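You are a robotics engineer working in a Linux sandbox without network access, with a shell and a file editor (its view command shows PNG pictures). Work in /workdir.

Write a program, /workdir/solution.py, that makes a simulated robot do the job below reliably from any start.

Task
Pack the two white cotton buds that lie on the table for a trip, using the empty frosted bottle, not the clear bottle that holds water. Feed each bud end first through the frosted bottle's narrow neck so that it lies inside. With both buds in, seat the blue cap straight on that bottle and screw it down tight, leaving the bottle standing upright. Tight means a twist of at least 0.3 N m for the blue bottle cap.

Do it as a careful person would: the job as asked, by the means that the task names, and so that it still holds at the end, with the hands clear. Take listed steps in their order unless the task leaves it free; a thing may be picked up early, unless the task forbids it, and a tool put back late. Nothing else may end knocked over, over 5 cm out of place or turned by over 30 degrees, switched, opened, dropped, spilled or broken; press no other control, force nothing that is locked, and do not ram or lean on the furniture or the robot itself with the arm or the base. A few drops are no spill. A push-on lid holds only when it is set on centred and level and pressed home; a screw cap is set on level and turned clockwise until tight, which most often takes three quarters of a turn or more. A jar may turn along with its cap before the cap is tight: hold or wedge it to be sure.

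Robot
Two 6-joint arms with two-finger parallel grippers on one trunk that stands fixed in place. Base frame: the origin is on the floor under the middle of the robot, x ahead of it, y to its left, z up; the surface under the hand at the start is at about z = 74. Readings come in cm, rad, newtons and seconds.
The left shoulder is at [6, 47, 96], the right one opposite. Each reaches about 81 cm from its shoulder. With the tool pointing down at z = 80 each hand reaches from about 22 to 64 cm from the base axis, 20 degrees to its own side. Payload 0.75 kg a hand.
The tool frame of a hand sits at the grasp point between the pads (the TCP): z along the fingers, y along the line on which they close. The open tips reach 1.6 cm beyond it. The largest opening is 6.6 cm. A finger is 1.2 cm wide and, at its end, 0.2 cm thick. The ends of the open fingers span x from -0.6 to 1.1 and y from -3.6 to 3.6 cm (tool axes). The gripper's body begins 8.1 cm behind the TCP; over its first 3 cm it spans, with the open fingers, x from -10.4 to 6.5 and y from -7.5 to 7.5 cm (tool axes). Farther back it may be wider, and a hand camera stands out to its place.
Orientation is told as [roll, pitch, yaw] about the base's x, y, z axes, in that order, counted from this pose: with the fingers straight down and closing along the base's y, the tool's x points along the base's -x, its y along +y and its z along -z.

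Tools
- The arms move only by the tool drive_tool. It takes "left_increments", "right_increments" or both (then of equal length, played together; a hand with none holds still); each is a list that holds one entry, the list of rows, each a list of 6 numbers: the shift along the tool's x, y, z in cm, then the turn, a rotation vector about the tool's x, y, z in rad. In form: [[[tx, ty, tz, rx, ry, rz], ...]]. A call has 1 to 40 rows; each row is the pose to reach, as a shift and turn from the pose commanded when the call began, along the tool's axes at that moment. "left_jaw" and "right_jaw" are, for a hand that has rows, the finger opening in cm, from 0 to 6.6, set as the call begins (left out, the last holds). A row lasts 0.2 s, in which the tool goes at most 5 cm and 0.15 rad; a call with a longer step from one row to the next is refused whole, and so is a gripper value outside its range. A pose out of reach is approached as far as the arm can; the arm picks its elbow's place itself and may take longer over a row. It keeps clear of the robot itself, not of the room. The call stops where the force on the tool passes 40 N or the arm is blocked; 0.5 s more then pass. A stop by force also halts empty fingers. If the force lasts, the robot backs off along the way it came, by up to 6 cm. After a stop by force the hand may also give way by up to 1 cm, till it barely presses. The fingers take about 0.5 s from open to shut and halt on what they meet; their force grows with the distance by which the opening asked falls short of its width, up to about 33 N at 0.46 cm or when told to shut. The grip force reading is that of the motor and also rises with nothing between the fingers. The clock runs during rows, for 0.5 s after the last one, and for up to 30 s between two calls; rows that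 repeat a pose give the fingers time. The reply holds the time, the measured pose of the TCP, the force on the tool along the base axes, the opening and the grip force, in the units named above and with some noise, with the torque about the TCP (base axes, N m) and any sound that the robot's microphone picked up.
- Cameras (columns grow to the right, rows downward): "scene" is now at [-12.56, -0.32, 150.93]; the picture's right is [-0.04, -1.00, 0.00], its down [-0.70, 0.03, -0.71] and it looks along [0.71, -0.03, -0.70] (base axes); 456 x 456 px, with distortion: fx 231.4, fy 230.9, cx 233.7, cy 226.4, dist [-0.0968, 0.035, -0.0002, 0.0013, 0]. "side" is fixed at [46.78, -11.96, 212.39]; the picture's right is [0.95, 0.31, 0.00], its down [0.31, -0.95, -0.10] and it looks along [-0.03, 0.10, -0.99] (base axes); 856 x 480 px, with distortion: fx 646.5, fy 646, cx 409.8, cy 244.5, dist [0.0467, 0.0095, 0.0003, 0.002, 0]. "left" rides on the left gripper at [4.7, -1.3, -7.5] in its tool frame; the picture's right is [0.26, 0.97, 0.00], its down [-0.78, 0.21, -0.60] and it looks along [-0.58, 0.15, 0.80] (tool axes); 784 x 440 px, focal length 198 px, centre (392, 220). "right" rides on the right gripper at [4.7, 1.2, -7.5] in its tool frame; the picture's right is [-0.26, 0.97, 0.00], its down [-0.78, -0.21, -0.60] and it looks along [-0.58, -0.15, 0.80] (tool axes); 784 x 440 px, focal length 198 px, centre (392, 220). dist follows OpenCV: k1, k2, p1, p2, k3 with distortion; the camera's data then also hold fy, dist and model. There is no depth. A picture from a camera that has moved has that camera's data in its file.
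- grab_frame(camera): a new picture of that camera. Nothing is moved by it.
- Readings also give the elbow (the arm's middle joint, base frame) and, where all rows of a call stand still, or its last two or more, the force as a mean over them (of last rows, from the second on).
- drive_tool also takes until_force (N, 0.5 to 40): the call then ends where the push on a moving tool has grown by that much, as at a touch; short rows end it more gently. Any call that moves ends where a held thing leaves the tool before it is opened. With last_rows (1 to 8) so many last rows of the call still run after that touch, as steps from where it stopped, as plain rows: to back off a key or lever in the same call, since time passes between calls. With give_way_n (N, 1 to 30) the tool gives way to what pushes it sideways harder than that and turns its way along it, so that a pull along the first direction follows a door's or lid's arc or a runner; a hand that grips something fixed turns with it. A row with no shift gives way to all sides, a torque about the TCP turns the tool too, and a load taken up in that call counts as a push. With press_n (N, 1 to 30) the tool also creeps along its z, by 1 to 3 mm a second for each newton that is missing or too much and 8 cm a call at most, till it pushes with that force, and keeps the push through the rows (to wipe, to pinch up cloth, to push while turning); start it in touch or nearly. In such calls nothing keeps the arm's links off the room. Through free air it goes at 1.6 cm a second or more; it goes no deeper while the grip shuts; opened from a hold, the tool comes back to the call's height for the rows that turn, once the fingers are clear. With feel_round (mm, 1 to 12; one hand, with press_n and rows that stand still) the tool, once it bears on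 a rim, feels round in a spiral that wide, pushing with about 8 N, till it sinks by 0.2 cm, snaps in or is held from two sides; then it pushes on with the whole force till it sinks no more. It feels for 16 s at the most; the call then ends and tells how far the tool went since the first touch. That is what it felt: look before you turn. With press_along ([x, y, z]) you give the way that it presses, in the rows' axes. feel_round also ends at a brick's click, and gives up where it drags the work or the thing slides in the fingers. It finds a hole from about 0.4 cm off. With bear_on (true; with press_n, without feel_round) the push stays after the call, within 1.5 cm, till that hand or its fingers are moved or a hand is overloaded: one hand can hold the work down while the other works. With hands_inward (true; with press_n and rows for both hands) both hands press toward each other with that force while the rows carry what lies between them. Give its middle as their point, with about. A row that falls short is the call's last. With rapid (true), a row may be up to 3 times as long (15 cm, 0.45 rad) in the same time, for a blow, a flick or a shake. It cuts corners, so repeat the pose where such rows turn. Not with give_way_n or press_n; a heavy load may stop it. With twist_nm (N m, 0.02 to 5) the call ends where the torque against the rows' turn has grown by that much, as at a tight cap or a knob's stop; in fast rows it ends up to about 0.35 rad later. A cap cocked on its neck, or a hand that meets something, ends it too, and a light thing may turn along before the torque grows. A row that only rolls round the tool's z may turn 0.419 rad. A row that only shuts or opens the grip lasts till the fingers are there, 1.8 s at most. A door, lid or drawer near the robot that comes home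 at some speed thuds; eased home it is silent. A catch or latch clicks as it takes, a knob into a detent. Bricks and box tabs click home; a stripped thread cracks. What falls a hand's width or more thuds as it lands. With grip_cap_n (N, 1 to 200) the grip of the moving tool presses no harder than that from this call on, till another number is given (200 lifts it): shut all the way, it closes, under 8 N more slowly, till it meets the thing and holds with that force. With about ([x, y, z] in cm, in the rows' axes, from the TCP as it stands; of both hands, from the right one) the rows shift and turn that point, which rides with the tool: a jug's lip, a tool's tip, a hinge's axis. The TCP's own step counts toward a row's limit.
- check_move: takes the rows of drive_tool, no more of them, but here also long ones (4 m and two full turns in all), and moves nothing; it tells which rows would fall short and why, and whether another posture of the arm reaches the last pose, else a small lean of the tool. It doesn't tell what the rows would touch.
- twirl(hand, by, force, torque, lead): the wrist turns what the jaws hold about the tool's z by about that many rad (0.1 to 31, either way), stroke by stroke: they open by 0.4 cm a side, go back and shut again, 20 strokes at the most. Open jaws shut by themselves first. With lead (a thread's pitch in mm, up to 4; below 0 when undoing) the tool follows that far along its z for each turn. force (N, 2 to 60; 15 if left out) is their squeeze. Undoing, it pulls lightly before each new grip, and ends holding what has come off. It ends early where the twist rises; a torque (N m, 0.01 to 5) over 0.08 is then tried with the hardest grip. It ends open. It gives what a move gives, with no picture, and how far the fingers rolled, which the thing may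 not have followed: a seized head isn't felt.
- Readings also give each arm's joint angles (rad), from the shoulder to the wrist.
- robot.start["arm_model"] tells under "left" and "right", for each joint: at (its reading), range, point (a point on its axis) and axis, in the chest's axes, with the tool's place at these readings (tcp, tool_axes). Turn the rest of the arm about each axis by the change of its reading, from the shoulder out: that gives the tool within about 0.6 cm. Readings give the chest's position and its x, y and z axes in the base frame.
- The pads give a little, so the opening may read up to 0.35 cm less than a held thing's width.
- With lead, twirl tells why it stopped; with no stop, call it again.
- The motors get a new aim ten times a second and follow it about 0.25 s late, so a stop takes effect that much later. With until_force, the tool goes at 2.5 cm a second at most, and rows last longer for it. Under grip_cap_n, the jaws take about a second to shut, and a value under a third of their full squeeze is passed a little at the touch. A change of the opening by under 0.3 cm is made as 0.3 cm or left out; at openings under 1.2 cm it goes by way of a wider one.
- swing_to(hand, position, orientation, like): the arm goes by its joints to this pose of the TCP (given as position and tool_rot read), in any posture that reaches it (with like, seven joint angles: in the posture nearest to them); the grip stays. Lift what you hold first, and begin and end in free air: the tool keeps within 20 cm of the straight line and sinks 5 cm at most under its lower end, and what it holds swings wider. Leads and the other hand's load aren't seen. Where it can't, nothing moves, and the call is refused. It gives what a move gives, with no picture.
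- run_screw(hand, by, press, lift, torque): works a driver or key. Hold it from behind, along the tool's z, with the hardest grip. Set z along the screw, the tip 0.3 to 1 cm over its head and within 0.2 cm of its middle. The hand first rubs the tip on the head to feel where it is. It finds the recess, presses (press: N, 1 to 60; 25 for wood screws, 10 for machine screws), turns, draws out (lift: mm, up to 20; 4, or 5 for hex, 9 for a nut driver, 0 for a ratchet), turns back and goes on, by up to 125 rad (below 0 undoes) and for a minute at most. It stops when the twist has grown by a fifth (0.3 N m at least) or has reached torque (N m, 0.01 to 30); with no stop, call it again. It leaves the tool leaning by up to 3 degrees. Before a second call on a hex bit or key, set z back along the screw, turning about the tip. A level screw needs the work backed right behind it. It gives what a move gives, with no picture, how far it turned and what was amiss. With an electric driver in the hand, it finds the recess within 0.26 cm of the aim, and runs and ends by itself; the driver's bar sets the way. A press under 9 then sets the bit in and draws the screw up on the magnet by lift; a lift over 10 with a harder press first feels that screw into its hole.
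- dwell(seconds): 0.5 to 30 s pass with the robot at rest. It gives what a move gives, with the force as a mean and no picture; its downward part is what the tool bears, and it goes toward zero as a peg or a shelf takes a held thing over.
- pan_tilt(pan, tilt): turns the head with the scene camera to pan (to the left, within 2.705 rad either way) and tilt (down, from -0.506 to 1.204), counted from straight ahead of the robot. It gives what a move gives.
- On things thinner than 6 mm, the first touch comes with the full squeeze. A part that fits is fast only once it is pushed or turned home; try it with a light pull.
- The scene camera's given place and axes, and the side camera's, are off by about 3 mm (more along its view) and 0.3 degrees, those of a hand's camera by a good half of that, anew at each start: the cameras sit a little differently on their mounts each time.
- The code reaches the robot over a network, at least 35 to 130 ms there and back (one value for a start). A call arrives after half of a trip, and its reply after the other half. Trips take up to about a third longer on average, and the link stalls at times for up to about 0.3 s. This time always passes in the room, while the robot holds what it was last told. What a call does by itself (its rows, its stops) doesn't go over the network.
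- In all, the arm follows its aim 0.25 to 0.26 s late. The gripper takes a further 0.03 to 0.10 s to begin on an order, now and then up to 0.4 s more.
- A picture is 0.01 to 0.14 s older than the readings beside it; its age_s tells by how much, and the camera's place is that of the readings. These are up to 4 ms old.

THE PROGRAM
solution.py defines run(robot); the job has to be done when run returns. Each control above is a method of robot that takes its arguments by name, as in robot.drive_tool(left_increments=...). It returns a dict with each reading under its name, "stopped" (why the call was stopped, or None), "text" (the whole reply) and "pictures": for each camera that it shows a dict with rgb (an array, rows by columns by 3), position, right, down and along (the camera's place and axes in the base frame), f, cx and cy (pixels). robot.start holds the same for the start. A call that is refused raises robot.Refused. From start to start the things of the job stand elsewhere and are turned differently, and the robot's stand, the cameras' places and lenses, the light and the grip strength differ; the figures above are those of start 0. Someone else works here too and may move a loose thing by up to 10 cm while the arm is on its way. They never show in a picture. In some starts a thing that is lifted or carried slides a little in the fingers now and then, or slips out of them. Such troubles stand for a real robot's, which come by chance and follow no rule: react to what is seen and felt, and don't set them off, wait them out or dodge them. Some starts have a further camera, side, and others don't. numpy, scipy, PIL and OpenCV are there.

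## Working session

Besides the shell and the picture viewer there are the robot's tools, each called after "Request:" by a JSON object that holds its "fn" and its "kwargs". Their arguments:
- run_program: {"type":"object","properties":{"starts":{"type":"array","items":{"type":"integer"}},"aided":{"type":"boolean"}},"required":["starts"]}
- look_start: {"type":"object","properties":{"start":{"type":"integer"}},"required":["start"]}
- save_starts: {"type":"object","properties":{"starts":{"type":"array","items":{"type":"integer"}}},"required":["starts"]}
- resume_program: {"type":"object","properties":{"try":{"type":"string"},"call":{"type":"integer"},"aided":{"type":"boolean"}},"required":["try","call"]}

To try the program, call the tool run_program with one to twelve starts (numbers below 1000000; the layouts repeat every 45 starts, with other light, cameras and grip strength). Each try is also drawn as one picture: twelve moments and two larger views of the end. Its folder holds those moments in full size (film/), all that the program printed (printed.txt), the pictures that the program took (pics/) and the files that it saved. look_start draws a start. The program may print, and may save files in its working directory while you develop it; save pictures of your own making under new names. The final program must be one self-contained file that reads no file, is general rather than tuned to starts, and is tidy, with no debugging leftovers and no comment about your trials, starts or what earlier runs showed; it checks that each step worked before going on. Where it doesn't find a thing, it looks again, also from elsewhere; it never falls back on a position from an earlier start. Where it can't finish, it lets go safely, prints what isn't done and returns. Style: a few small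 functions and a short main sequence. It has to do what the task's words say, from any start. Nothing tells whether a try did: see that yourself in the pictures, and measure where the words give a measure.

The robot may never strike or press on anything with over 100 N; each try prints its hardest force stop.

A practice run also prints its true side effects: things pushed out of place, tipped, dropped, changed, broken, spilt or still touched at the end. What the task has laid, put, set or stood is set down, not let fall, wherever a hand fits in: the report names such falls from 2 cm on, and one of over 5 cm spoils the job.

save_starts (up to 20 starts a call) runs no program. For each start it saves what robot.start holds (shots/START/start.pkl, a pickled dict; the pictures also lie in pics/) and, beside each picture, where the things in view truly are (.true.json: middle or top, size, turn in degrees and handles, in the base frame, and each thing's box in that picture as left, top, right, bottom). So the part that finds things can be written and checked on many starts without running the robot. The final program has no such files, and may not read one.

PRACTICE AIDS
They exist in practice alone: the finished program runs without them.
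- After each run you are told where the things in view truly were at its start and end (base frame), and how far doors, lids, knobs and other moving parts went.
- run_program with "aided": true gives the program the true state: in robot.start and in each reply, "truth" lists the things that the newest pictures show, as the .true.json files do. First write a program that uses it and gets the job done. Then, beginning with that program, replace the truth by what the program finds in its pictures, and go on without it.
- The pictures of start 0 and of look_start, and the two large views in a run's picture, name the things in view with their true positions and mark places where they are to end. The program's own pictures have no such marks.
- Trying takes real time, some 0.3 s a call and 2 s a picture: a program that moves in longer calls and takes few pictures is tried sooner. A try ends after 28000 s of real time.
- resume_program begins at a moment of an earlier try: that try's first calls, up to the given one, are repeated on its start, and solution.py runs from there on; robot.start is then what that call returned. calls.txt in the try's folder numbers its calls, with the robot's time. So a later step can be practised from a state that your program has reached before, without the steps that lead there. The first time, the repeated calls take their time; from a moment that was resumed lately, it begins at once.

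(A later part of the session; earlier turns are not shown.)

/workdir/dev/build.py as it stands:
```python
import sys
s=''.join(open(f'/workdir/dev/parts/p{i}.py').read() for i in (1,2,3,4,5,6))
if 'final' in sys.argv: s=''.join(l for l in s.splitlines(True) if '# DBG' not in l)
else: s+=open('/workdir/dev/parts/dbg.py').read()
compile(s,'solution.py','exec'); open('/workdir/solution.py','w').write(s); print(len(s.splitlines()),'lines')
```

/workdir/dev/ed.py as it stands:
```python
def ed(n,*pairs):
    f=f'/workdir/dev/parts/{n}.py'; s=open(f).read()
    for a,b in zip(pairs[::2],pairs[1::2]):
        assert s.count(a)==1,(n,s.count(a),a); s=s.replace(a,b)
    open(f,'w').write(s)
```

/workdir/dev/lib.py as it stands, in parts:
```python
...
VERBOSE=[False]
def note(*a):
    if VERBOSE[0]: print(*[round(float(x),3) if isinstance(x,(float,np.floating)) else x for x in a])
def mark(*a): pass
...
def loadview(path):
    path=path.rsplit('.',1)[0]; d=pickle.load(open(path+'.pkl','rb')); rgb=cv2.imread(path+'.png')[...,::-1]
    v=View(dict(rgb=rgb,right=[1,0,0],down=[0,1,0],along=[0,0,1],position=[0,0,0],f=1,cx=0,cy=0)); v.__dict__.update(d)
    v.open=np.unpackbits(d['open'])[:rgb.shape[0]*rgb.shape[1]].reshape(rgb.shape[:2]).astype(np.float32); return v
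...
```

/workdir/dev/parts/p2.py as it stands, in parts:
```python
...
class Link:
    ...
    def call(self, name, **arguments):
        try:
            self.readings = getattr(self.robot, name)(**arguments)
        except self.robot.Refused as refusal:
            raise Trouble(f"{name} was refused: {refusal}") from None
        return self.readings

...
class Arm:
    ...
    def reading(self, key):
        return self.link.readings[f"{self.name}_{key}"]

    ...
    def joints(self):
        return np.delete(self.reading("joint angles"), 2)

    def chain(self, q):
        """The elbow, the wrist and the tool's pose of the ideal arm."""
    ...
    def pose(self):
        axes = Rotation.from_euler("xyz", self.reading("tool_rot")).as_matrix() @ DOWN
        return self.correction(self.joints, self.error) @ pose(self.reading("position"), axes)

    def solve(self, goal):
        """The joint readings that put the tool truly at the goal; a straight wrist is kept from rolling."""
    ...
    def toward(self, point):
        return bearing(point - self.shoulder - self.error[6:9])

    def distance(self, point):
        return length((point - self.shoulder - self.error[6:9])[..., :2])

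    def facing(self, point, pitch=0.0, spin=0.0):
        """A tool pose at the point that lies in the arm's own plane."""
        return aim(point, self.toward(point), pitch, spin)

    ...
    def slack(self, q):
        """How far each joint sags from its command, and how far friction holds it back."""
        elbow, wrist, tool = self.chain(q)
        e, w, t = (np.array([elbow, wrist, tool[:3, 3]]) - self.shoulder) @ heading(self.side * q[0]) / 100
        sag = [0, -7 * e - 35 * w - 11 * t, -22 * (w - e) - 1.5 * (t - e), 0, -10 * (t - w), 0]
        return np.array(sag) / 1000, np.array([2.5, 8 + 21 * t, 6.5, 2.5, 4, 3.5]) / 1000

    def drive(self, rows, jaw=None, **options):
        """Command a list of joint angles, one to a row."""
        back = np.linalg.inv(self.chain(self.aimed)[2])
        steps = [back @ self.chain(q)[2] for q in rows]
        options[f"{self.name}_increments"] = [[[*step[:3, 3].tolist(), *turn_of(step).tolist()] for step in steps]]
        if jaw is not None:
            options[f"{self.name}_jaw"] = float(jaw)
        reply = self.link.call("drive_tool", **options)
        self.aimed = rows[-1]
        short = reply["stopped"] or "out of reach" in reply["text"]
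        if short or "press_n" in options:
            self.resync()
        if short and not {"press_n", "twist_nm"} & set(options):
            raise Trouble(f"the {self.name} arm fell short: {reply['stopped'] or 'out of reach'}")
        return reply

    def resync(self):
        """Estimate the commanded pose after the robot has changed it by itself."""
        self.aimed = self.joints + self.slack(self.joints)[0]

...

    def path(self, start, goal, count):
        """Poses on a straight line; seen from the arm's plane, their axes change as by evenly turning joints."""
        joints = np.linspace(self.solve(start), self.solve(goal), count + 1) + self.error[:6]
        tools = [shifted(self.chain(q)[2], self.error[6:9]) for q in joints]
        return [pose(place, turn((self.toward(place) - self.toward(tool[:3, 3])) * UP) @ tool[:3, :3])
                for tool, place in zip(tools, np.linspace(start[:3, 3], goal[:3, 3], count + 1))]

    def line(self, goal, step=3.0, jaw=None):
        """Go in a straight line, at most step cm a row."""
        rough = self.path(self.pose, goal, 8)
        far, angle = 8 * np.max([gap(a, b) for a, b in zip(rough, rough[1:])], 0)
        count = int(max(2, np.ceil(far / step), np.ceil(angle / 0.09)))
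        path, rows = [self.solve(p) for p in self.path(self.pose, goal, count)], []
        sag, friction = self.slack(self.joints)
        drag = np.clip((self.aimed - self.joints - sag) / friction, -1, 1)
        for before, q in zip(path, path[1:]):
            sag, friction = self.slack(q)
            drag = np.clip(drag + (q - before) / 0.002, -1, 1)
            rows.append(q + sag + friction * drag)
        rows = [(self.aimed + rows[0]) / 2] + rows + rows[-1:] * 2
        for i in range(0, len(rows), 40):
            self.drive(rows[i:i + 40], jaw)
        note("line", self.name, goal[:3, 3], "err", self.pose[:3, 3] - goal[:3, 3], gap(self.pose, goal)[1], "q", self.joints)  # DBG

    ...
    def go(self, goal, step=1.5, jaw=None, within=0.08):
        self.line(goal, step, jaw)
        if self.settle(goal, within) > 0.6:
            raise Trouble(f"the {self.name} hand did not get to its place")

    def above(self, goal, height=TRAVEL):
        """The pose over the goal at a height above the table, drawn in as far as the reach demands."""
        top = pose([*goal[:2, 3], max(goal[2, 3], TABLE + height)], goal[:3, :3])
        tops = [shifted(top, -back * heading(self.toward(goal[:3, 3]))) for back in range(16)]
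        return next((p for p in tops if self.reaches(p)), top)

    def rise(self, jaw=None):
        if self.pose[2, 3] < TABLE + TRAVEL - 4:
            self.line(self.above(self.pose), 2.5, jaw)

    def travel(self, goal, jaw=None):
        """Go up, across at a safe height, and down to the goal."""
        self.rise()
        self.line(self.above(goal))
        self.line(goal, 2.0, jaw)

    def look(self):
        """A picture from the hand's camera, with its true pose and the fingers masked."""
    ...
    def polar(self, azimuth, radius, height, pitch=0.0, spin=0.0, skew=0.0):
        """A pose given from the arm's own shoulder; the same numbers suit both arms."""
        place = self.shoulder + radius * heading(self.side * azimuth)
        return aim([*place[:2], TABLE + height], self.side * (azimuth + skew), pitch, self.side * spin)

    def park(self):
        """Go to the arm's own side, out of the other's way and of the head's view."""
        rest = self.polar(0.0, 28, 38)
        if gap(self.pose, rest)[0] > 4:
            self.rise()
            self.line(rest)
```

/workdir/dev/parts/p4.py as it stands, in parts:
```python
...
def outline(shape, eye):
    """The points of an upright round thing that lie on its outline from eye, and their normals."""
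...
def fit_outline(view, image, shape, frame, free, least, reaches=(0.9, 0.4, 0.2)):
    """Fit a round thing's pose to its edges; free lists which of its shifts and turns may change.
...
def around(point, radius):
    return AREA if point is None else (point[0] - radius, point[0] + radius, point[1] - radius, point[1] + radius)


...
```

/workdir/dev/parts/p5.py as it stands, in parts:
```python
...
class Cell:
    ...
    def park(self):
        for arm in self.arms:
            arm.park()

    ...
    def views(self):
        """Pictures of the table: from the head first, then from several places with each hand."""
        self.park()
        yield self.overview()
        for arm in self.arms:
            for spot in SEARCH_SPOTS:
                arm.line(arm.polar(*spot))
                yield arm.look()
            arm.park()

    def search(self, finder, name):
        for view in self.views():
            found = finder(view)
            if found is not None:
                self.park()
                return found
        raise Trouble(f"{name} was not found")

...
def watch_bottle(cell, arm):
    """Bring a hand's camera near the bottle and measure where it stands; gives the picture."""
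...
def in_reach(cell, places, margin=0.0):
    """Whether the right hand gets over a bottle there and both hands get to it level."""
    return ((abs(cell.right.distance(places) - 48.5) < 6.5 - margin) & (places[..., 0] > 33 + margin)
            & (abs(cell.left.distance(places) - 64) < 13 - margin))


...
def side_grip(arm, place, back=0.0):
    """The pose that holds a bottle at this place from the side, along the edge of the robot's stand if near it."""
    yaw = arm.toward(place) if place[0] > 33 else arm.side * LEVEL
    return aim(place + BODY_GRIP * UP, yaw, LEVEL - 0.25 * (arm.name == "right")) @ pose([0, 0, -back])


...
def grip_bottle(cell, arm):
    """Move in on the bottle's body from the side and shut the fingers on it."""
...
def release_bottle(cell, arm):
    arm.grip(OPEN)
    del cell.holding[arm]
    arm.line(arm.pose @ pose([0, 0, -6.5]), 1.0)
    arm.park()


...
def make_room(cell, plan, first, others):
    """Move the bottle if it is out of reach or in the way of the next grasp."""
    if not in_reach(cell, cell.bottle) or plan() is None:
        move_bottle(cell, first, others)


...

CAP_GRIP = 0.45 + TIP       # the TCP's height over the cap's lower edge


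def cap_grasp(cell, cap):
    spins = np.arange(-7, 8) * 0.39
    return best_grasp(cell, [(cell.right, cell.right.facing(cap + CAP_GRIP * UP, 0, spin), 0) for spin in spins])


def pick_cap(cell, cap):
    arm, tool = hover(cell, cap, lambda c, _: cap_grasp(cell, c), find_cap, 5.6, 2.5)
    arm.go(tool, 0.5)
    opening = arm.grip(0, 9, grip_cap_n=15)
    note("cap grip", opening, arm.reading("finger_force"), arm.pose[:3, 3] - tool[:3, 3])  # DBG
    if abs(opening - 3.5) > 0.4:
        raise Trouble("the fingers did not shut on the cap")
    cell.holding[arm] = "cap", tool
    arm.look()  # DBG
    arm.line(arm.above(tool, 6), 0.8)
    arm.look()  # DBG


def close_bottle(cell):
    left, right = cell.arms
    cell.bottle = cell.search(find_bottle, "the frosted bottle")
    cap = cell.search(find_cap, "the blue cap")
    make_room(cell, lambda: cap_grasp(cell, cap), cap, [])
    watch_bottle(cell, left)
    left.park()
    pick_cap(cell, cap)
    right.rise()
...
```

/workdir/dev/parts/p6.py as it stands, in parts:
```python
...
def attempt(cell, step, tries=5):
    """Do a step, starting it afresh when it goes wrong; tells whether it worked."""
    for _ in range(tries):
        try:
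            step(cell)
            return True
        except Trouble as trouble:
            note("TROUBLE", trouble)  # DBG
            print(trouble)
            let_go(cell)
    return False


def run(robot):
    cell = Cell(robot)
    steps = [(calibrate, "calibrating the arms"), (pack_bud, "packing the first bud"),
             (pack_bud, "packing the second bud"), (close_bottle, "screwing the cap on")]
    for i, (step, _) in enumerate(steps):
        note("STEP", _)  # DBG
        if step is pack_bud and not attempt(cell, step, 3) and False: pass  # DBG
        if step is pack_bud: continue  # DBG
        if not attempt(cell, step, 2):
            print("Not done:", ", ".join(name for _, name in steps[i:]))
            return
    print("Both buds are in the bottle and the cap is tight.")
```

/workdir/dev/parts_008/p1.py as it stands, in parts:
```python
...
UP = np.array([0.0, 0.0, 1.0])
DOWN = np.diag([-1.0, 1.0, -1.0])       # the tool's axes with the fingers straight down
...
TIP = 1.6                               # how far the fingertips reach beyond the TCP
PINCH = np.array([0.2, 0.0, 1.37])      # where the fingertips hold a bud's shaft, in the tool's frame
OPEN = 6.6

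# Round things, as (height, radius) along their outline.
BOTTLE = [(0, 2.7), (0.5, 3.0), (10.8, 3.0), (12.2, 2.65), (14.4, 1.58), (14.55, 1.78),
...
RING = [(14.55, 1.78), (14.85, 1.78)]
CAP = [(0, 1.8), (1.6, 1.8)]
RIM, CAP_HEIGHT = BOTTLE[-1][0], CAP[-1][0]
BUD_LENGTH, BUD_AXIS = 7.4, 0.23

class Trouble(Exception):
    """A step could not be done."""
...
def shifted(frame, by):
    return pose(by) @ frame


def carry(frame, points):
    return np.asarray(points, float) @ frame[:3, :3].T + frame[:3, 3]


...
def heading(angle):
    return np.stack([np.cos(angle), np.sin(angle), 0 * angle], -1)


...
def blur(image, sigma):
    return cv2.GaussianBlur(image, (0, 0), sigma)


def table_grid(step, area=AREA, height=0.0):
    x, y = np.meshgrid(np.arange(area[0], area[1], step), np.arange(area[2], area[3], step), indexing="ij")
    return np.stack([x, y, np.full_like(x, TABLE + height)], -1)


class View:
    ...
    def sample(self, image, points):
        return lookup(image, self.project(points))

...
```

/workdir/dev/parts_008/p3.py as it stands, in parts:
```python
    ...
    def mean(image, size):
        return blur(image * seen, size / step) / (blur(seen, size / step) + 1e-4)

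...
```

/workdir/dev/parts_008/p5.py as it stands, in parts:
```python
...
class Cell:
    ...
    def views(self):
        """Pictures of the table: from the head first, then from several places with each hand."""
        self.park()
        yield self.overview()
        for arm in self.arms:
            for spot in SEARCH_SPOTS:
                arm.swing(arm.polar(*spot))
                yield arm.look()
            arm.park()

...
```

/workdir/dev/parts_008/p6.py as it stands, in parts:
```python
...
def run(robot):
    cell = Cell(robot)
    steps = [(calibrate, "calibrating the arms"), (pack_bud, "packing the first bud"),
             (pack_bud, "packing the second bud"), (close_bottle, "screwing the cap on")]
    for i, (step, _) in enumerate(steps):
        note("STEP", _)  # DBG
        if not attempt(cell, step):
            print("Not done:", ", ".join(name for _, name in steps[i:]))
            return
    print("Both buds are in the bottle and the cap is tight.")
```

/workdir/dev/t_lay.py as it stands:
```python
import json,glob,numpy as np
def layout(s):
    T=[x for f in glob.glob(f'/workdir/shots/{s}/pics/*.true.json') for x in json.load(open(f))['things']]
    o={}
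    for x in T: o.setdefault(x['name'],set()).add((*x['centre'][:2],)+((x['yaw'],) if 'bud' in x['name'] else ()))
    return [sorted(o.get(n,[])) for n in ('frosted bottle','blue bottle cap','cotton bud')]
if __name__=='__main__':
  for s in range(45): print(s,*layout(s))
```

View /tmp/a.png

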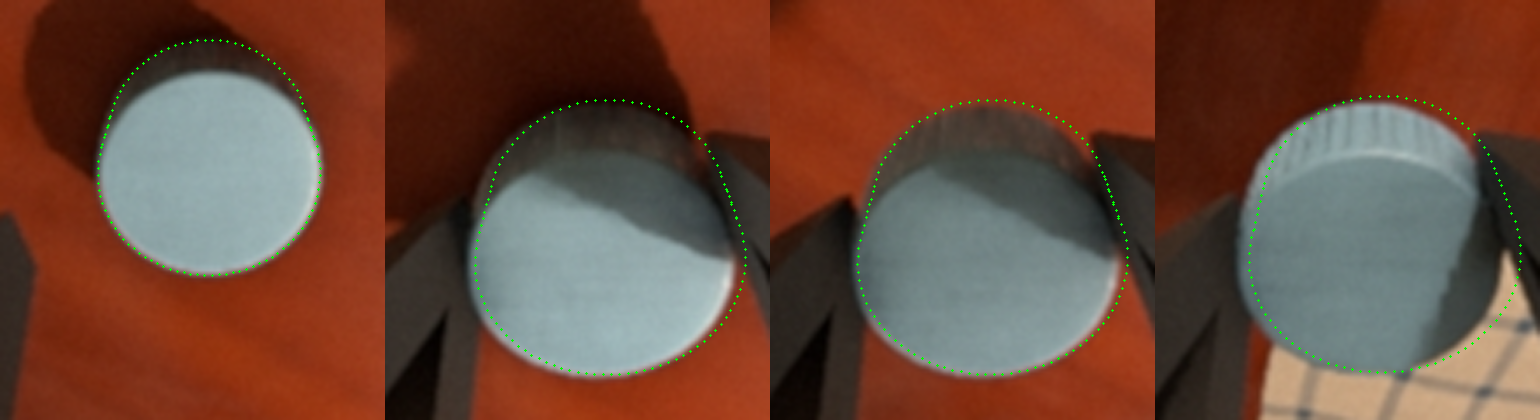

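```bash
cd /workdir/dev; python - <<'E'
from ed import ed
ed('p2','''    def path(self, start, goal, count):''','''    def nudge(self, ahead=0.0, roll=0.0, rows=5, jaw=None, **options):
        """Move along and about the fingers' own axis, from whatever pose is commanded."""
        steps = [[0, 0, ahead * part, 0, 0, roll * part] for part in np.linspace(0, 1, rows + 1)[1:].tolist()]
        if jaw is not None:
            options[f"{self.name}_jaw"] = jaw
        reply = self.link.call("drive_tool", **{f"{self.name}_increments": [steps]}, **options)
        self.resync()
        return reply

    def swing(self, goal):
        """Go by the joints through free air; this also sets the commanded pose exactly."""
        q = self.solve(goal)
        sag, friction = self.slack(q)
        q = q + sag + friction * np.clip((q - self.joints) / 0.02, -1, 1)
        command = self.chain(q)[2]
        angles = Rotation.from_matrix(command[:3, :3] @ DOWN).as_euler("xyz")
        reply = self.link.call("swing_to", hand=self.name, position=command[:3, 3].tolist(),
                               orientation=angles.tolist(), like=np.insert(q, 2, 0).tolist())
        self.aimed = q
        if reply["stopped"]:
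            self.resync()
            raise Trouble(f"the {self.name} arm was stopped: {reply['stopped']}")

    def path(self, start, goal, count):''',
'''        short = reply["stopped"] or "out of reach" in reply["text"]
        if short or "press_n" in options:
            self.resync()
        if short and not {"press_n", "twist_nm"} & set(options):
            raise Trouble(f"the {self.name} arm fell short: {reply['stopped'] or 'out of reach'}")
        return reply
''','''        if reply["stopped"] or "out of reach" in reply["text"]:
            self.resync()
            raise Trouble(f"the {self.name} arm fell short: {reply['stopped'] or 'out of reach'}")
''',
'''            self.rise()
            self.line(rest)''','''            self.rise()
            if self.pose[2, 2] > -0.7:
                self.line(rest, 4.0)
            self.swing(rest)''',
'def line(self, goal, step=3.0, jaw=None):','def line(self, goal, step=4.0, jaw=None):',
'self.line(rest, 4.0)','self.line(rest)','angle / 0.09','angle / 0.11')
ed('p5','''                arm.line(arm.polar(*spot))
                yield''','''                arm.swing(arm.polar(*spot))
                yield''','''            arm.line(arm.polar(*spot))
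            views''','''            arm.swing(arm.polar(*spot))
            views''',
'LEVEL - 0.25 * (arm.name == "right"))','LEVEL - (0.25 if arm.name == "right" else 0.12))',
'(abs(cell.left.distance(places) - 64) < 13 - margin))','(abs(cell.left.distance(places) - 62.5) < 12 - margin))')
s=open('parts/p4.py').read()
s=s.rstrip('\n')+'''


def find_held_cap(view):
    """The pose of the cap in the fingers, its origin in the middle of its lower edge."""
    image, usual = np.maximum(view.blue, -0.4), view.tool @ pose([0, 0, CAP_GRIP], DOWN)
    fits = [fit_outline(view, image, CAP, usual @ pose([x, 0, 0]), [0, 1, 2], 0.1, (0.5, 0.3, 0.2)) for x in (-0.4, 0, 0.4)]
    frame, share = max(fits, key=lambda fit: fit[1])
    note("held cap", (np.linalg.inv(usual) @ frame)[:3, 3], share)  # DBG
    mark(view, "cap", carry(frame, outline(CAP, carry(np.linalg.inv(frame), view.eye))[0]))  # DBG
    if share < 0.35:
        raise Trouble("the cap is not seen in the fingers")
    return frame


def find_ring(view, bottle):
    """The place on the table under the blue ring of the bottle's neck, seen from above."""
    blue = blur(np.clip(view.blue, -0.4, 0.6), 0.8)
    image = blue - cv2.morphologyEx(blue, cv2.MORPH_OPEN, np.ones((9, 9), np.uint8))
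    grid = table_grid(0.08, around(bottle, 2.0))
    circle = 1.66 * heading(np.linspace(0, 2 * np.pi, 40)) + RING[1][0] * UP
    scores = np.minimum(view.sample(image, grid[..., None, :] + circle), 0.1).mean(-1)
    start = pose(grid[np.unravel_index(scores.argmax(), scores.shape)])
    frame, share = fit_outline(view, image, RING, start, [0, 1], 0.03, (0.2, 0.15))
    note("ring", start[:3, 3], scores.max(), frame[:3, 3], share)  # DBG
    mark(view, "ring", carry(frame, outline(RING, view.eye - frame[:3, 3])[0]))  # DBG
    if share < 0.45:
        raise Trouble("the bottle's neck is not seen")
    return frame[:3, 3]


'''
open('parts/p4.py','w').write(s)
ed('p1','BUD_LENGTH, BUD_AXIS','CAP_GRIP = 0.45 + TIP                   # the height of the TCP over the lower edge of a cap that it holds\nBUD_LENGTH, BUD_AXIS')
ed('p5',"CAP_GRIP = 0.45 + TIP       # the TCP's height over the cap's lower edge\n\n\n",'')
s=open('parts/p5.py').read()
a=s.index('def close_bottle(')
s=s[:a]+'''def seat_cap(cell):
    """Centre the cap over the neck by the hand's own camera and press it on."""
    arm = cell.right
    over = arm.facing(cell.bottle + (RIM + CAP_GRIP) * UP, 0, -2.6)
    arm.line(arm.above(over @ pose([-4.7, -1.2, -4])))
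    arm.go(over @ pose([-4.7, -1.2, -4]), within=0.2)
    view = arm.look()
    cell.bottle = find_ring(view, cell.bottle)
    cap = np.linalg.inv(view.tool) @ find_held_cap(view)
    rim = arm.facing(cell.bottle + RIM * UP, 0, -2.6) @ pose(-cap[:3, 3])
    arm.go(shifted(rim, 1.5 * UP), 1.0)
    arm.go(shifted(rim, 0.4 * UP), 0.3, within=0.04)
    arm.look()  # DBG
    note("over", arm.pose[:3, 3] - rim[:3, 3])  # DBG
    arm.line(shifted(rim, -0.4 * UP), 0.15)
    note("down", arm.pose[:3, 3] - rim[:3, 3], arm.reading("wrist_force"))  # DBG
    arm.look()  # DBG
    arm.nudge(rows=10, press_n=5)
    note("pressed", arm.pose[:3, 3] - rim[:3, 3], arm.reading("wrist_force"))  # DBG
    arm.look()  # DBG
    del cell.holding[arm]
    for _ in range(5):  # DBG
        reply = arm.nudge(roll=1.0, rows=8, press_n=5, twist_nm=0.3)  # DBG
        note("rolled", arm.pose[:3, 3] - rim[:3, 3], arm.joints[5], arm.reading("wrist_force"), arm.reading("wrist_torque"))  # DBG
        arm.look()  # DBG
        if reply["stopped"]: break  # DBG
    return rim


def close_bottle(cell):
    left, right = cell.arms
    cell.bottle = cell.search(find_bottle, "the frosted bottle")
    cap = cell.search(find_cap, "the blue cap")
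    make_room(cell, lambda: cap_grasp(cell, cap), cap, [])
    watch_bottle(cell, left)
    left.park()
    pick_cap(cell, cap)
    right.rise()
    right.line(right.above(right.facing(cell.bottle + 20 * UP - 15 * heading(right.toward(cell.bottle)), 0, -2.6)))
    grip_bottle(cell, left)
    left.line(shifted(left.pose, -0.4 * UP), 0.2)
    rim = seat_cap(cell)
    reply = cell.link.call("twirl", hand="right", by=12, force=20, torque=0.45, lead=3)
    note("twirled", right.pose[:3, 3] - rim[:3, 3], right.joints[5])  # DBG
    right.look()  # DBG
    right.nudge(rows=8, jaw=0, grip_cap_n=200)  # DBG
    note("regrip", right.opening, right.reading("wrist_torque"))  # DBG
    right.nudge(roll=0.3, rows=15, twist_nm=0.4)  # DBG
    note("test", right.joints[5], right.reading("wrist_torque"))  # DBG
    right.look()  # DBG
    right.nudge(jaw=OPEN)
    right.nudge(ahead=-4)
    right.park()
    release_bottle(cell, left)
    watch_bottle(cell, right)
    right.park()


'''
open('parts/p5.py','w').write(s)
E
cat > t_ring.py <<'E'
from lib import *
VERBOSE[0]=True
for r,tags in (('009_start33',(66,67,68)),('009_start0',(62,63,64))):
  for t in tags:
    v=loadview(f'/workdir/runs/{r}/v/{t:03d}_right.png'); T={x['name']:np.array(x['centre']) for x in v.truth}
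    b=T['frosted bottle'].copy(); b[2]=74
    c=carry(find_held_cap(v),[0,0,.8]); g=find_ring(v,b); print('   rel err',(g-b)[:2]-(c-T['blue bottle cap'])[:2])
E
OMP_NUM_THREADS=1 python t_ring.py; python build.py
```

```text
held cap [ 0.3  -0.14 -0.14] 0.604
ring [ 47.7  -11.16  74.  ] 0.078 [ 47.65 -11.22  74.  ] 0.904
   rel err [-0.    0.22]
held cap [ 0.3  -0.16 -0.18] 0.651
ring [ 47.68 -11.14  74.  ] 0.071 [ 47.66 -11.1   74.  ] 0.684
   rel err [0.07 0.28]
held cap [ 0.29 -0.14 -0.14] 0.613
ring [ 47.68 -11.14  74.  ] 0.08 [ 47.71 -11.11  74.  ] 0.956
   rel err [0.08 0.28]
held cap [ 0.08 -0.1  -0.53] 0.679
ring [40.4 -6.1 74. ] 0.068 [40.39 -6.17 74.  ] 0.628
   rel err [-0.14  0.  ]
held cap [ 0.06 -0.08 -0.54] 0.679
ring [40.16 -6.34 74.  ] 0.059 [40.12 -6.38 74.  ] 0.608
   rel err [-0.13  0.14]
held cap [ 0.04 -0.1  -0.53] 0.67
ring [40.16 -6.34 74.  ] 0.063 [40.11 -6.4  74.  ] 0.644
   rel err [-0.18  0.04]
1218 lines
```

```bash
cd /workdir/dev; python - <<'E'
from ed import ed
ed('p4','''    frame, share = max(fits, key=lambda fit: fit[1])
''','''    frame, share = fit_outline(view, view.blue, CAP, max(fits, key=lambda fit: fit[1])[0], [0, 1, 2], 0.15, (0.1, 0.1))
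''','(0.5, 0.3, 0.2)) for x','(0.5, 0.25)) for x')
E
OMP_NUM_THREADS=1 python t_ring.py | grep -v ^ring; python build.py
```

```text
held cap [ 0.19 -0.13 -0.02] 0.564
   rel err [0.06 0.13]
held cap [ 0.23 -0.18 -0.09] 0.555
   rel err [0.13 0.24]
held cap [ 0.19 -0.13 -0.03] 0.582
   rel err [0.14 0.2 ]
held cap [-0.06 -0.08 -0.27] 0.655
   rel err [-0.04 -0.1 ]
held cap [-0.09 -0.06 -0.28] 0.636
   rel err [-0.03  0.03]
held cap [-0.11 -0.07 -0.26] 0.645
   rel err [-0.09 -0.08]
1218 lines
```

Request:
{"fn": "run_program", "kwargs": {"starts": [12,0,27,33], "aided": true}}

```text
start 12: the program ran to its end; ended at 420 s after 245 calls; force stops 0; side effects: none; picture: runs/010_start12/film.png
truly, at the start (base frame, cm): cotton bud middle [33.4, 11.9, 74.2], turned -96.0 degrees; frosted bottle middle [39.8, -9.4, 82.1], turned 107.0 degrees; cotton bud middle [31.1, 19.2, 74.2], turned -28.0 degrees; blue bottle cap middle [31.0, -13.0, 74.8], turned -180.0 degrees
truly, at the end (base frame, cm): cotton bud middle [34.2, -1.3, 77.1], turned 23.0 degrees; frosted bottle middle [34.2, -1.3, 82.1], turned 114.0 degrees; cotton bud middle [34.0, -2.7, 77.9], turned -94.0 degrees; battery middle [50.5, -51.0, 74.5], turned 90.0 degrees; used battery box middle [48.0, -60.5, 76.2], turned -180.0 degrees; battery middle [53.0, -51.0, 74.5], turned -100.0 degrees
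truly, parts that move: wipe pack lid turns from 0 (shut) to 150 (open) degrees: -0 at the start, -0 to -0 on the way, -0 at the end
Both buds are in the bottle and the cap is tight.

start 0: the program ran to its end; ended at 464 s after 281 calls; force stops 0; side effects: frosted bottle was pushed out of place; picture: runs/010_start0/film.png
truly, at the start (base frame, cm): cotton bud middle [48.7, -3.8, 74.2], turned 92.0 degrees; frosted bottle middle [62.5, -16.5, 82.1], turned -78.0 degrees; cotton bud middle [53.5, 16.1, 74.2], turned 40.0 degrees; blue bottle cap middle [50.8, -18.0, 74.8], turned -180.0 degrees
truly, at the end (base frame, cm): cotton bud middle [32.7, -5.0, 77.8], turned -59.0 degrees; frosted bottle middle [33.6, -5.6, 82.1], turned -48.0 degrees; cotton bud middle [33.3, -4.4, 77.9], turned 100.0 degrees; battery middle [50.5, -56.0, 74.5], turned 90.0 degrees; battery middle [53.0, -56.0, 74.5], turned -100.0 degrees; used battery box middle [48.0, -65.5, 76.2], turned -180.0 degrees
truly, parts that move: wipe pack lid turns from 0 (shut) to 150 (open) degrees: -0 at the start, -0 to -0 on the way, -0 at the end; flat remote power key slides from 0 (shut) to 1 (open) mm: -0 at the start, -0 to -0 on the way, -0 at the end
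the right arm fell short: stopped in row 29 (right hand): the held thing left the tool; the commanded pose is now the measured one
Both buds are in the bottle and the cap is tight.

start 27: the program ran to its end; ended at 422 s after 244 calls; force stops 0; side effects: none; picture: runs/010_start27/film.png
truly, at the start (base frame, cm): cotton bud middle [42.9, 7.9, 74.2], turned 117.0 degrees; frosted bottle middle [26.0, -3.5, 82.1], turned -86.0 degrees; cotton bud middle [30.7, 20.6, 74.2], turned 51.0 degrees; blue bottle cap middle [29.9, -13.0, 74.8], turned 180.0 degrees
truly, at the end (base frame, cm): cotton bud middle [46.4, -14.6, 77.8], turned 123.0 degrees; frosted bottle middle [46.5, -14.1, 82.1], turned -137.0 degrees; cotton bud middle [46.8, -15.2, 77.9], turned 118.0 degrees; battery middle [50.5, -51.0, 74.5], turned 90.0 degrees; used battery box middle [48.0, -60.5, 76.2], turned 180.0 degrees; blue bottle cap middle [46.5, -14.1, 89.9], turned 27.0 degrees; battery middle [53.0, -51.0, 74.5], turned -100.0 degrees
truly, parts that move: wipe pack lid turns from 0 (shut) to 150 (open) degrees: -0 at the start, -0 to -0 on the way, -0 at the end
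Both buds are in the bottle and the cap is tight.

start 33: the program ran to its end; ended at 416 s after 247 calls; force stops 0; side effects: none; picture: runs/010_start33/film.png
truly, at the start (base frame, cm): cotton bud middle [35.8, 17.0, 74.2], turned 91.0 degrees; frosted bottle middle [40.8, 7.2, 82.1], turned -180.0 degrees; cotton bud middle [39.3, 26.9, 74.2], turned 150.0 degrees; blue bottle cap middle [31.5, -8.0, 74.8], turned 180.0 degrees; white bottle cap middle [56.5, 7.0, 74.8], turned 180.0 degrees
truly, at the end (base frame, cm): cotton bud middle [48.2, -11.0, 78.0], turned -123.0 degrees; frosted bottle middle [47.0, -11.9, 82.1], turned 165.0 degrees; cotton bud middle [47.7, -11.4, 77.9], turned -150.0 degrees; used battery box middle [48.0, -55.5, 76.2], turned 180.0 degrees; battery middle [50.5, -46.0, 74.5], turned 90.0 degrees; battery middle [53.0, -46.0, 74.5], turned -100.0 degrees; blue bottle cap middle [47.0, -11.9, 89.9], turned 49.0 degrees; wipe pack lid middle [64.5, 46.5, 79.0], turned to -0.0 degrees (shut 0.0, open 150.0)
truly, parts that move: wipe pack lid turns from 0 (shut) to 150 (open) degrees: -0 at the start, -0 to -0 on the way, -0 at the end
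Both buds are in the bottle and the cap is tight.
```

```bash
cd /workdir/dev; cat > lc <<'E'
#!/bin/bash
# lc RUN [pattern] [width]: the cap step's log
sed -n '/STEP screwing/,$p' /workdir/runs/$1/log.txt | sed -e 's/  */ /g' -e 's/bud \[[^]]*\]\( t[0-9]*\)\?//g' -e 's/; the commanded pose[^]]*//' -e 's/  */ /g' | grep -E "${2:-.}" | cut -c1-${3:-200}
E
chmod +x lc; ./lc 010_start27 | sed -n '/bottle grip/,$p' | grep -v -E 'settle|line|bottle\?' | cut -c1-330 | head -40
```

```text
 307.8 #182 bottle grip 5.54 16.0
 314.9 #187 view 051_right cap [41.4, -13.6, 95.2] y-47.0 bottle [46.4, -14.2, 82.2] t1 y-136.0
 314.9 #187 ring [ 46.41 -14. 74. ] 0.069 [ 46.41 -14.04 74. ] 0.648
 314.9 #187 held cap [0.03 0.04 0.14] 0.594
 337.5 #203 view 052_right cap [46.2, -14.2, 91.3] y-47.0 bottle [46.4, -14.2, 82.2] y-136.0
 337.5 #203 over [0.01 0.05 0.27]
 339.8 #204 down [0.09 0.12 0.02] [9.5, 8.4, 13.3]
 340.9 #206 view 053_right cap [46.3, -14.1, 91.1] t1 y-47.0 bottle [46.5, -14.2, 82.1] y-136.0
 343.7 #207 pressed [0.09 0.08 0.01] [11.6, 9.7, 13.0]
 344.8 #209 view 054_right cap [46.3, -14.1, 91.1] t1 y-47.0 bottle [46.5, -14.2, 82.1] y-136.0
 347.3 #210 rolled [ 0.22 0.08 -0.99] -1.567 [5.3, 3.3, 12.3] [-0.17, 0.32, 0.08]
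 348.4 #212 view 055_right cap [46.4, -14.2, 90.1] y-104.0 bottle [46.5, -14.2, 82.1] y-137.0
 350.7 #213 rolled [ 0.25 0.05 -1.04] -0.569 [0.6, -0.6, 9.2] [-0.15, -0.04, 0.05]
 351.8 #215 view 056_right cap [46.5, -14.2, 90.1] y-161.0 bottle [46.5, -14.2, 82.1] y-137.0
 354.2 #216 rolled [ 0.23 -0.01 -1.12] 0.428 [3.1, 1.9, 11.9] [-0.59, 0.16, 0.05]
 355.3 #218 view 057_right cap [46.4, -14.2, 90.0] y142.0 bottle [46.4, -14.2, 82.1] y-137.0
 357.6 #219 rolled [ 0.21 -0.01 -1.19] 1.435 [0.1, -1.3, 10.1] [-0.37, 0.11, 0.07]
 358.7 #221 view 058_right cap [46.4, -14.2, 89.9] t1 y84.0 bottle [46.4, -14.2, 82.1] y-137.0
 361.0 #222 rolled [ 0.28 0.07 -1.3 ] 2.431 [12.5, 10.3, 18.2] [-0.37, 0.49, 0.11]
 362.1 #224 view 059_right cap [46.5, -14.1, 89.9] y28.0 bottle [46.5, -14.1, 82.1] y-137.0
 387.5 #225 >> twirl the arm has no room for the strokes ['fingers rolled: 0.052', 'strokes: 3', 'stopped: the arm has no room for the strokes']
 387.5 #225 twirled [ 0.37 0.07 -0.69] 3.06
 388.6 #227 view 060_right cap [46.5, -14.2, 89.9] y27.0 bottle [46.5, -14.2, 82.2] y-137.0
 390.9 #228 regrip 3.46 [-0.14, -0.08, 0.08]
 392.1 #229 >> drive_tool None ['right hand out of reach, approached as far as the arm can: row 3 (row 3: joint 6 at its end (1 is at the shoulder); short by 0.3 cm and 0.07 rad)']
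 392.1 #229 test 3.054 [-0.51, 0.03, 0.09]
 393.2 #231 view 061_right cap [46.6, -14.2, 89.9] t1 y27.0 bottle [46.5, -14.1, 82.2] t1 y-137.0
 419.7 #243 view 062_right cap [46.5, -14.1, 89.9] y27.0 bottle [46.5, -14.1, 82.1] y-137.0
 421.8 #244 END 461.838
```

```bash
cd /workdir/dev; for r in 12 0 33; do echo == $r; ./lc 010_start$r 'TROUBLE|>>|held cap|ring|down|pressed|rolled|twirled|regrip|test|place' 330 | head -16; done
```

```text
== 12
 195.5 #128 place [34.5 -1. 74. ] 1.648 9.823 4.455
 309.5 #191 ring [34.31 -1.2 74. ] 0.061 [34.3 -1.2 74. ] 0.692
 309.5 #191 held cap [-0.2 0.01 -0.03] 0.528
 330.0 #205 down [ 0.13 0.08 -0.08] [7.5, 11.5, 4.9]
 333.7 #208 pressed [ 0.19 0.11 -0.09] [9.3, 16.1, 10.1]
 337.0 #211 rolled [ 0.23 0.07 -1.07] -1.573 [-3.7, -8.6, 5.6] [-0.36, 0.21, 0.09]
 340.3 #214 rolled [ 0.39 0.19 -1.18] -0.572 [9.1, 12.7, 17.4] [-0.44, 0.15, 0.14]
 343.6 #217 rolled [ 0.55 0.18 -1.29] 0.424 [6.1, 8.8, 17.3] [-0.35, -0.22, 0.14]
 346.9 #220 rolled [ 0.46 0.01 -1.38] 1.426 [2.2, 0.4, 12.8] [-0.51, 0.12, 0.13]
 350.2 #223 rolled [ 0.45 0.06 -1.47] 2.423 [4.6, 3.2, 9.7] [-0.34, 0.03, 0.18]
 380.3 #226 >> twirl the arm has no room for the strokes ['fingers rolled: 0.122', 'strokes: 3', 'stopped: the arm has no room for the strokes']
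 380.3 #226 twirled [ 0.38 -0.02 -0.68] 2.58
 383.6 #229 regrip 3.45 [-0.39, 0.47, 0.28]
 389.2 #230 test 2.861 [0.11, -0.28, 0.58]
== 0
 374.3 #226 ring [33.79 -5.62 74. ] 0.062 [33.7 -5.69 74. ] 0.659
 374.3 #226 held cap [ 0.01 -0.03 -0.52] 0.627
 396.0 #241 down [ 0.01 0.01 -0.31] [0.0, 0.1, 5.3]
 399.8 #244 pressed [ 0.1 0.07 -0.68] [0.7, -0.5, 10.3]
 403.1 #247 rolled [ 0.16 0.1 -0.88] -1.648 [9.6, 11.4, 17.7] [-0.59, 0.29, 0.12]
 406.5 #250 rolled [ 0.16 0.11 -0.94] -0.653 [-2.9, -4.9, 7.0] [0.08, -0.37, 0.07]
 409.8 #253 rolled [ 0.17 0.09 -1.02] 0.349 [-3.4, -5.1, 5.5] [-0.01, -0.52, 0.08]
 413.2 #256 rolled [ 0.12 0.02 -1.08] 1.353 [-8.6, -11.9, 5.3] [-0.07, -0.36, 0.1]
 416.4 #259 >> drive_tool stopped in row 6 (right hand): the torque grew by the amount asked]
 416.4 #259 rolled [ 0.11 0.03 -1.13] 1.986 [0.8, 2.0, 0.4] [-0.12, 0.27, -0.43]
 430.1 #262 >> twirl the twist at the wrist rose to the torque asked for ['fingers rolled: 0.122', 'strokes: 2', 'stopped: the twist at the wrist rose to the torque asked for']
 430.1 #262 twirled [ 0.09 0.08 -1.14] 2.147
 433.6 #265 regrip 3.43 [0.19, -0.26, -0.02]
 435.1 #266 >> drive_tool stopped in row 4 (right hand): the torque grew by the amount asked]
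 435.1 #266 test 2.154 [-0.02, 0.22, 0.08]
== 33
 323.3 #197 ring [ 47.34 -11.91 74. ] 0.087 [ 47.31 -11.88 74. ] 0.978
 323.3 #197 held cap [-0.08 0.02 0.08] 0.585
 338.6 #207 down [-0.01 -0.06 -0.55] [0.0, -0.4, 4.3]
 342.4 #210 pressed [ 0.12 0.05 -0.86] [12.4, 9.5, 17.7]
 345.9 #213 rolled [ 0.09 0. -0.91] -1.545 [10.9, 7.3, 16.1] [-0.41, 0.4, 0.07]
 349.3 #216 rolled [ 0.15 0.05 -1. ] -0.541 [3.2, 2.8, 11.4] [-0.08, -0.14, 0.04]
 352.7 #219 rolled [ 0.16 0. -1.06] 0.454 [2.9, 2.2, 10.3] [-0.24, -0.12, 0.06]
 356.1 #222 rolled [ 0.08 -0.07 -1.12] 1.457 [-15.0, -11.3, 4.2] [-0.05, -0.28, 0.05]
 359.8 #225 >> drive_tool stopped in row 7 (right hand): the torque grew by the amount asked]
 359.8 #225 rolled [-0.02 0.17 -1.21] 2.185 [-9.5, -7.2, -3.1] [0.15, -0.3, -0.28]
 381.6 #228 >> twirl the twist at the wrist rose to the torque asked for ['fingers rolled: 0.14', 'strokes: 2', 'stopped: the twist at the wrist rose to the torque asked for']
 381.6 #228 twirled [-0.02 0.19 -0.9 ] 1.972
 385.2 #231 regrip 3.45 [-0.13, 0.36, -0.02]
 386.6 #232 >> drive_tool stopped in row 4 (right hand): the torque grew by the amount asked]
 386.6 #232 test 1.977 [0.05, -0.27, 0.01]
```

```bash
cd /workdir/dev; python - <<'E'
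from ed import ed
s=open('parts/p5.py').read()
a=s.index('def seat_cap(')
s=s[:a]+'''def seat_cap(cell):
    """Centre the cap over the neck by the hand's camera and press it on; gives the TCP's height at the rim."""
    arm, spin = cell.right, -2.1
    for _ in range(3):
        lookout = arm.facing(cell.bottle + (RIM + CAP_GRIP) * UP, 0, spin) @ pose([-4.7, -1.2, -4])
        arm.line(lookout, 2.0)
        view = arm.look()
        cell.bottle = find_ring(view, cell.bottle)
        cap = np.linalg.inv(view.tool) @ find_held_cap(view)
        rim = arm.facing(cell.bottle + RIM * UP, 0, spin) @ pose(-cap[:3, 3])
        arm.line(shifted(rim, 1.5 * UP), 1.0)
        arm.go(shifted(rim, 0.4 * UP), 0.3, within=0.07)
        arm.look()  # DBG
        note("over", arm.pose[:3, 3] - rim[:3, 3])  # DBG
        arm.line(shifted(rim, -0.4 * UP), 0.15)
        note("down", arm.pose[:3, 3] - rim[:3, 3], arm.reading("wrist_force"))  # DBG
        arm.nudge(roll=-0.6, rows=15, press_n=5)
        note("pressed", arm.pose[:3, 3] - rim[:3, 3], arm.reading("wrist_force"))  # DBG
        arm.look()  # DBG
        if rim[2, 3] - arm.pose[2, 3] < 0.5:
            arm.nudge(press_n=8, feel_round=4)
            note("felt", arm.pose[:3, 3] - rim[:3, 3], arm.reading("wrist_force"))  # DBG
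            arm.look()  # DBG
        if rim[2, 3] - arm.pose[2, 3] > 0.5:
            return rim[2, 3]
        arm.nudge(ahead=-4, rows=8)
    raise Trouble("the cap did not go onto the neck")


def stroke(arm):
    """Turn the cap clockwise as far as the wrist goes; tells whether it has come up tight."""
    room = 2.5 - arm.joints[5]
    if not arm.nudge(roll=room, rows=int(np.clip(room / 0.13, 2, 40)), press_n=4, twist_nm=0.25)["stopped"]:
        return False
    while arm.joints[5] < 2.85:
        note("twist", arm.joints[5], arm.reading("wrist_torque")[2])  # DBG
        if arm.reading("wrist_torque")[2] > TIGHT:
            return True
        if arm.nudge(roll=0.03, rows=2)["stopped"]:
            break
    return False


def screw_cap(cell, rim_height):
    """Screw the seated cap down, stroke by stroke, and let go of it."""
    arm = cell.right
    for _ in range(4):
        arm.nudge(jaw=0, grip_cap_n=200)
        tight = stroke(arm)
        note("stroke", tight, rim_height - arm.pose[2, 3], arm.joints[5], arm.reading("wrist_torque"))  # DBG
        arm.look()  # DBG
        cell.holding.pop(arm, None)
        arm.nudge(roll=-0.03 * tight, rows=2)
        arm.nudge(jaw=5.6)
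        if tight:
            break
        arm.nudge(roll=-3.0, rows=12)
    arm.nudge(ahead=-4, jaw=OPEN)
    if not tight:
        raise Trouble("the cap did not come up tight")


def close_bottle(cell):
    left, right = cell.arms
    cell.bottle = cell.search(find_bottle, "the frosted bottle")
    cap = cell.search(find_cap, "the blue cap")
    make_room(cell, lambda: cap_grasp(cell, cap), cap, [])
    watch_bottle(cell, left)
    left.park()
    pick_cap(cell, cap)
    right.rise()
    right.line(right.above(right.facing(cell.bottle + 20 * UP - 15 * heading(right.toward(cell.bottle)), 0, -2.1)))
    grip_bottle(cell, left)
    left.line(shifted(left.pose, -0.4 * UP), 0.2)
    screw_cap(cell, seat_cap(cell))
    right.park()
    release_bottle(cell, left)
    watch_bottle(cell, right)
    right.park()


'''
open('parts/p5.py','w').write(s)
ed('p1','OPEN = 6.6\n','OPEN = 6.6\nTIGHT = 0.6                             # the twist to be read, in N m: 0.3 and a margin for the wrist\'s friction\n')
ed('p6','''        if step is pack_bud and not attempt(cell, step, 3) and False: pass  # DBG
        if step is pack_bud: continue  # DBG
        if not attempt(cell, step, 2):''','''        if not attempt(cell, step):''')
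ed('p2','''{reply['stopped'] or 'out of reach'}")''','''{(reply['stopped'] or 'out of reach').split(';')[0]}")''')
ed('p5','''    cell.holding[arm] = "cap", tool
    arm.look()  # DBG
    arm.line(arm.above(tool, 6), 0.8)
    arm.look()  # DBG
''','''    cell.holding[arm] = "cap", tool
    arm.line(arm.above(tool, 6), 0.8)
''')
ed('p6','            print(trouble)\n','            print(trouble)\n') 
E
python build.py; python - <<'E'
import sys; sys.path.insert(0,'/workdir/dev')
from t_lay import layout
for s in range(45):
    b,c,u=layout(s); print(s,b[0],c[0] if c else None,end=' | ')
E
```

```text
1238 lines
0 (62.5, -16.5) (50.8, -18.0) | 1 (49.0, -9.7) (53.4, -18.0) | 2 (54.3, 4.9) (49.7, -8.0) | 3 (55.9, -2.8) (40.0, -14.3) | 4 (40.0, -15.4) (31.2, -13.0) | 5 (52.8, 1.4) (35.0, -3.4) | 6 (51.4, 7.5) (36.9, -13.0) | 7 (48.8, -16.6) (35.0, -26.0) | 8 (30.9, -9.2) (27.6, -23.0) | 9 (52.2, 0.8) (35.0, -0.6) | 10 (44.3, -0.5) (25.4, -8.0) | 11 (48.6, 2.0) (35.0, -5.7) | 12 (39.8, -9.4) (31.0, -13.0) | 13 (50.5, -4.8) (40.0, -9.0) | 14 (33.2, 1.0) (24.3, -13.0) | 15 (40.7, 8.5) (35.0, -3.4) | 16 (68.6, -17.0) None | 17 (44.6, -16.7) (35.0, -25.1) | 18 (63.3, -6.6) None | 19 (37.3, 4.7) None | 20 (38.7, 5.5) (40.8, -13.0) | 21 (46.5, 2.4) (40.0, 1.0) | 22 (56.2, -6.3) (46.8, -13.0) | 23 (50.8, -10.2) (35.0, -20.3) | 24 (43.8, -21.7) (35.0, -27.1) | 25 (61.0, -10.7) None | 26 (35.0, 10.2) None | 27 (26.0, -3.5) (29.9, -13.0) | 28 (37.2, -10.9) (35.0, -30.4) | 29 (44.7, 1.6) (40.0, -7.8) | 30 (50.9, 2.4) (35.0, -3.3) | 31 (48.1, 8.2) (31.1, -13.0) | 32 (43.7, 2.5) (35.0, -2.6) | 33 (40.8, 7.2) (31.5, -8.0) | 34 (51.8, 8.0) None | 35 (48.1, -13.3) (36.4, -13.0) | 36 (51.4, 10.3) (40.0, -1.4) | 37 (47.7, -3.8) (44.1, -16.7) | 38 (41.2, 10.6) None | 39 (30.7, -4.0) (32.6, -18.0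) | 40 (30.0, 13.1) (35.0, -2.0) | 41 (49.2, -3.0) (31.5, -18.0) | 42 (31.5, -13.9) (35.0, -31.2) | 43 (38.0, -14.6) (26.5, -13.0) | 44 (41.8, -3.6) (35.0, -12.5) | 
```

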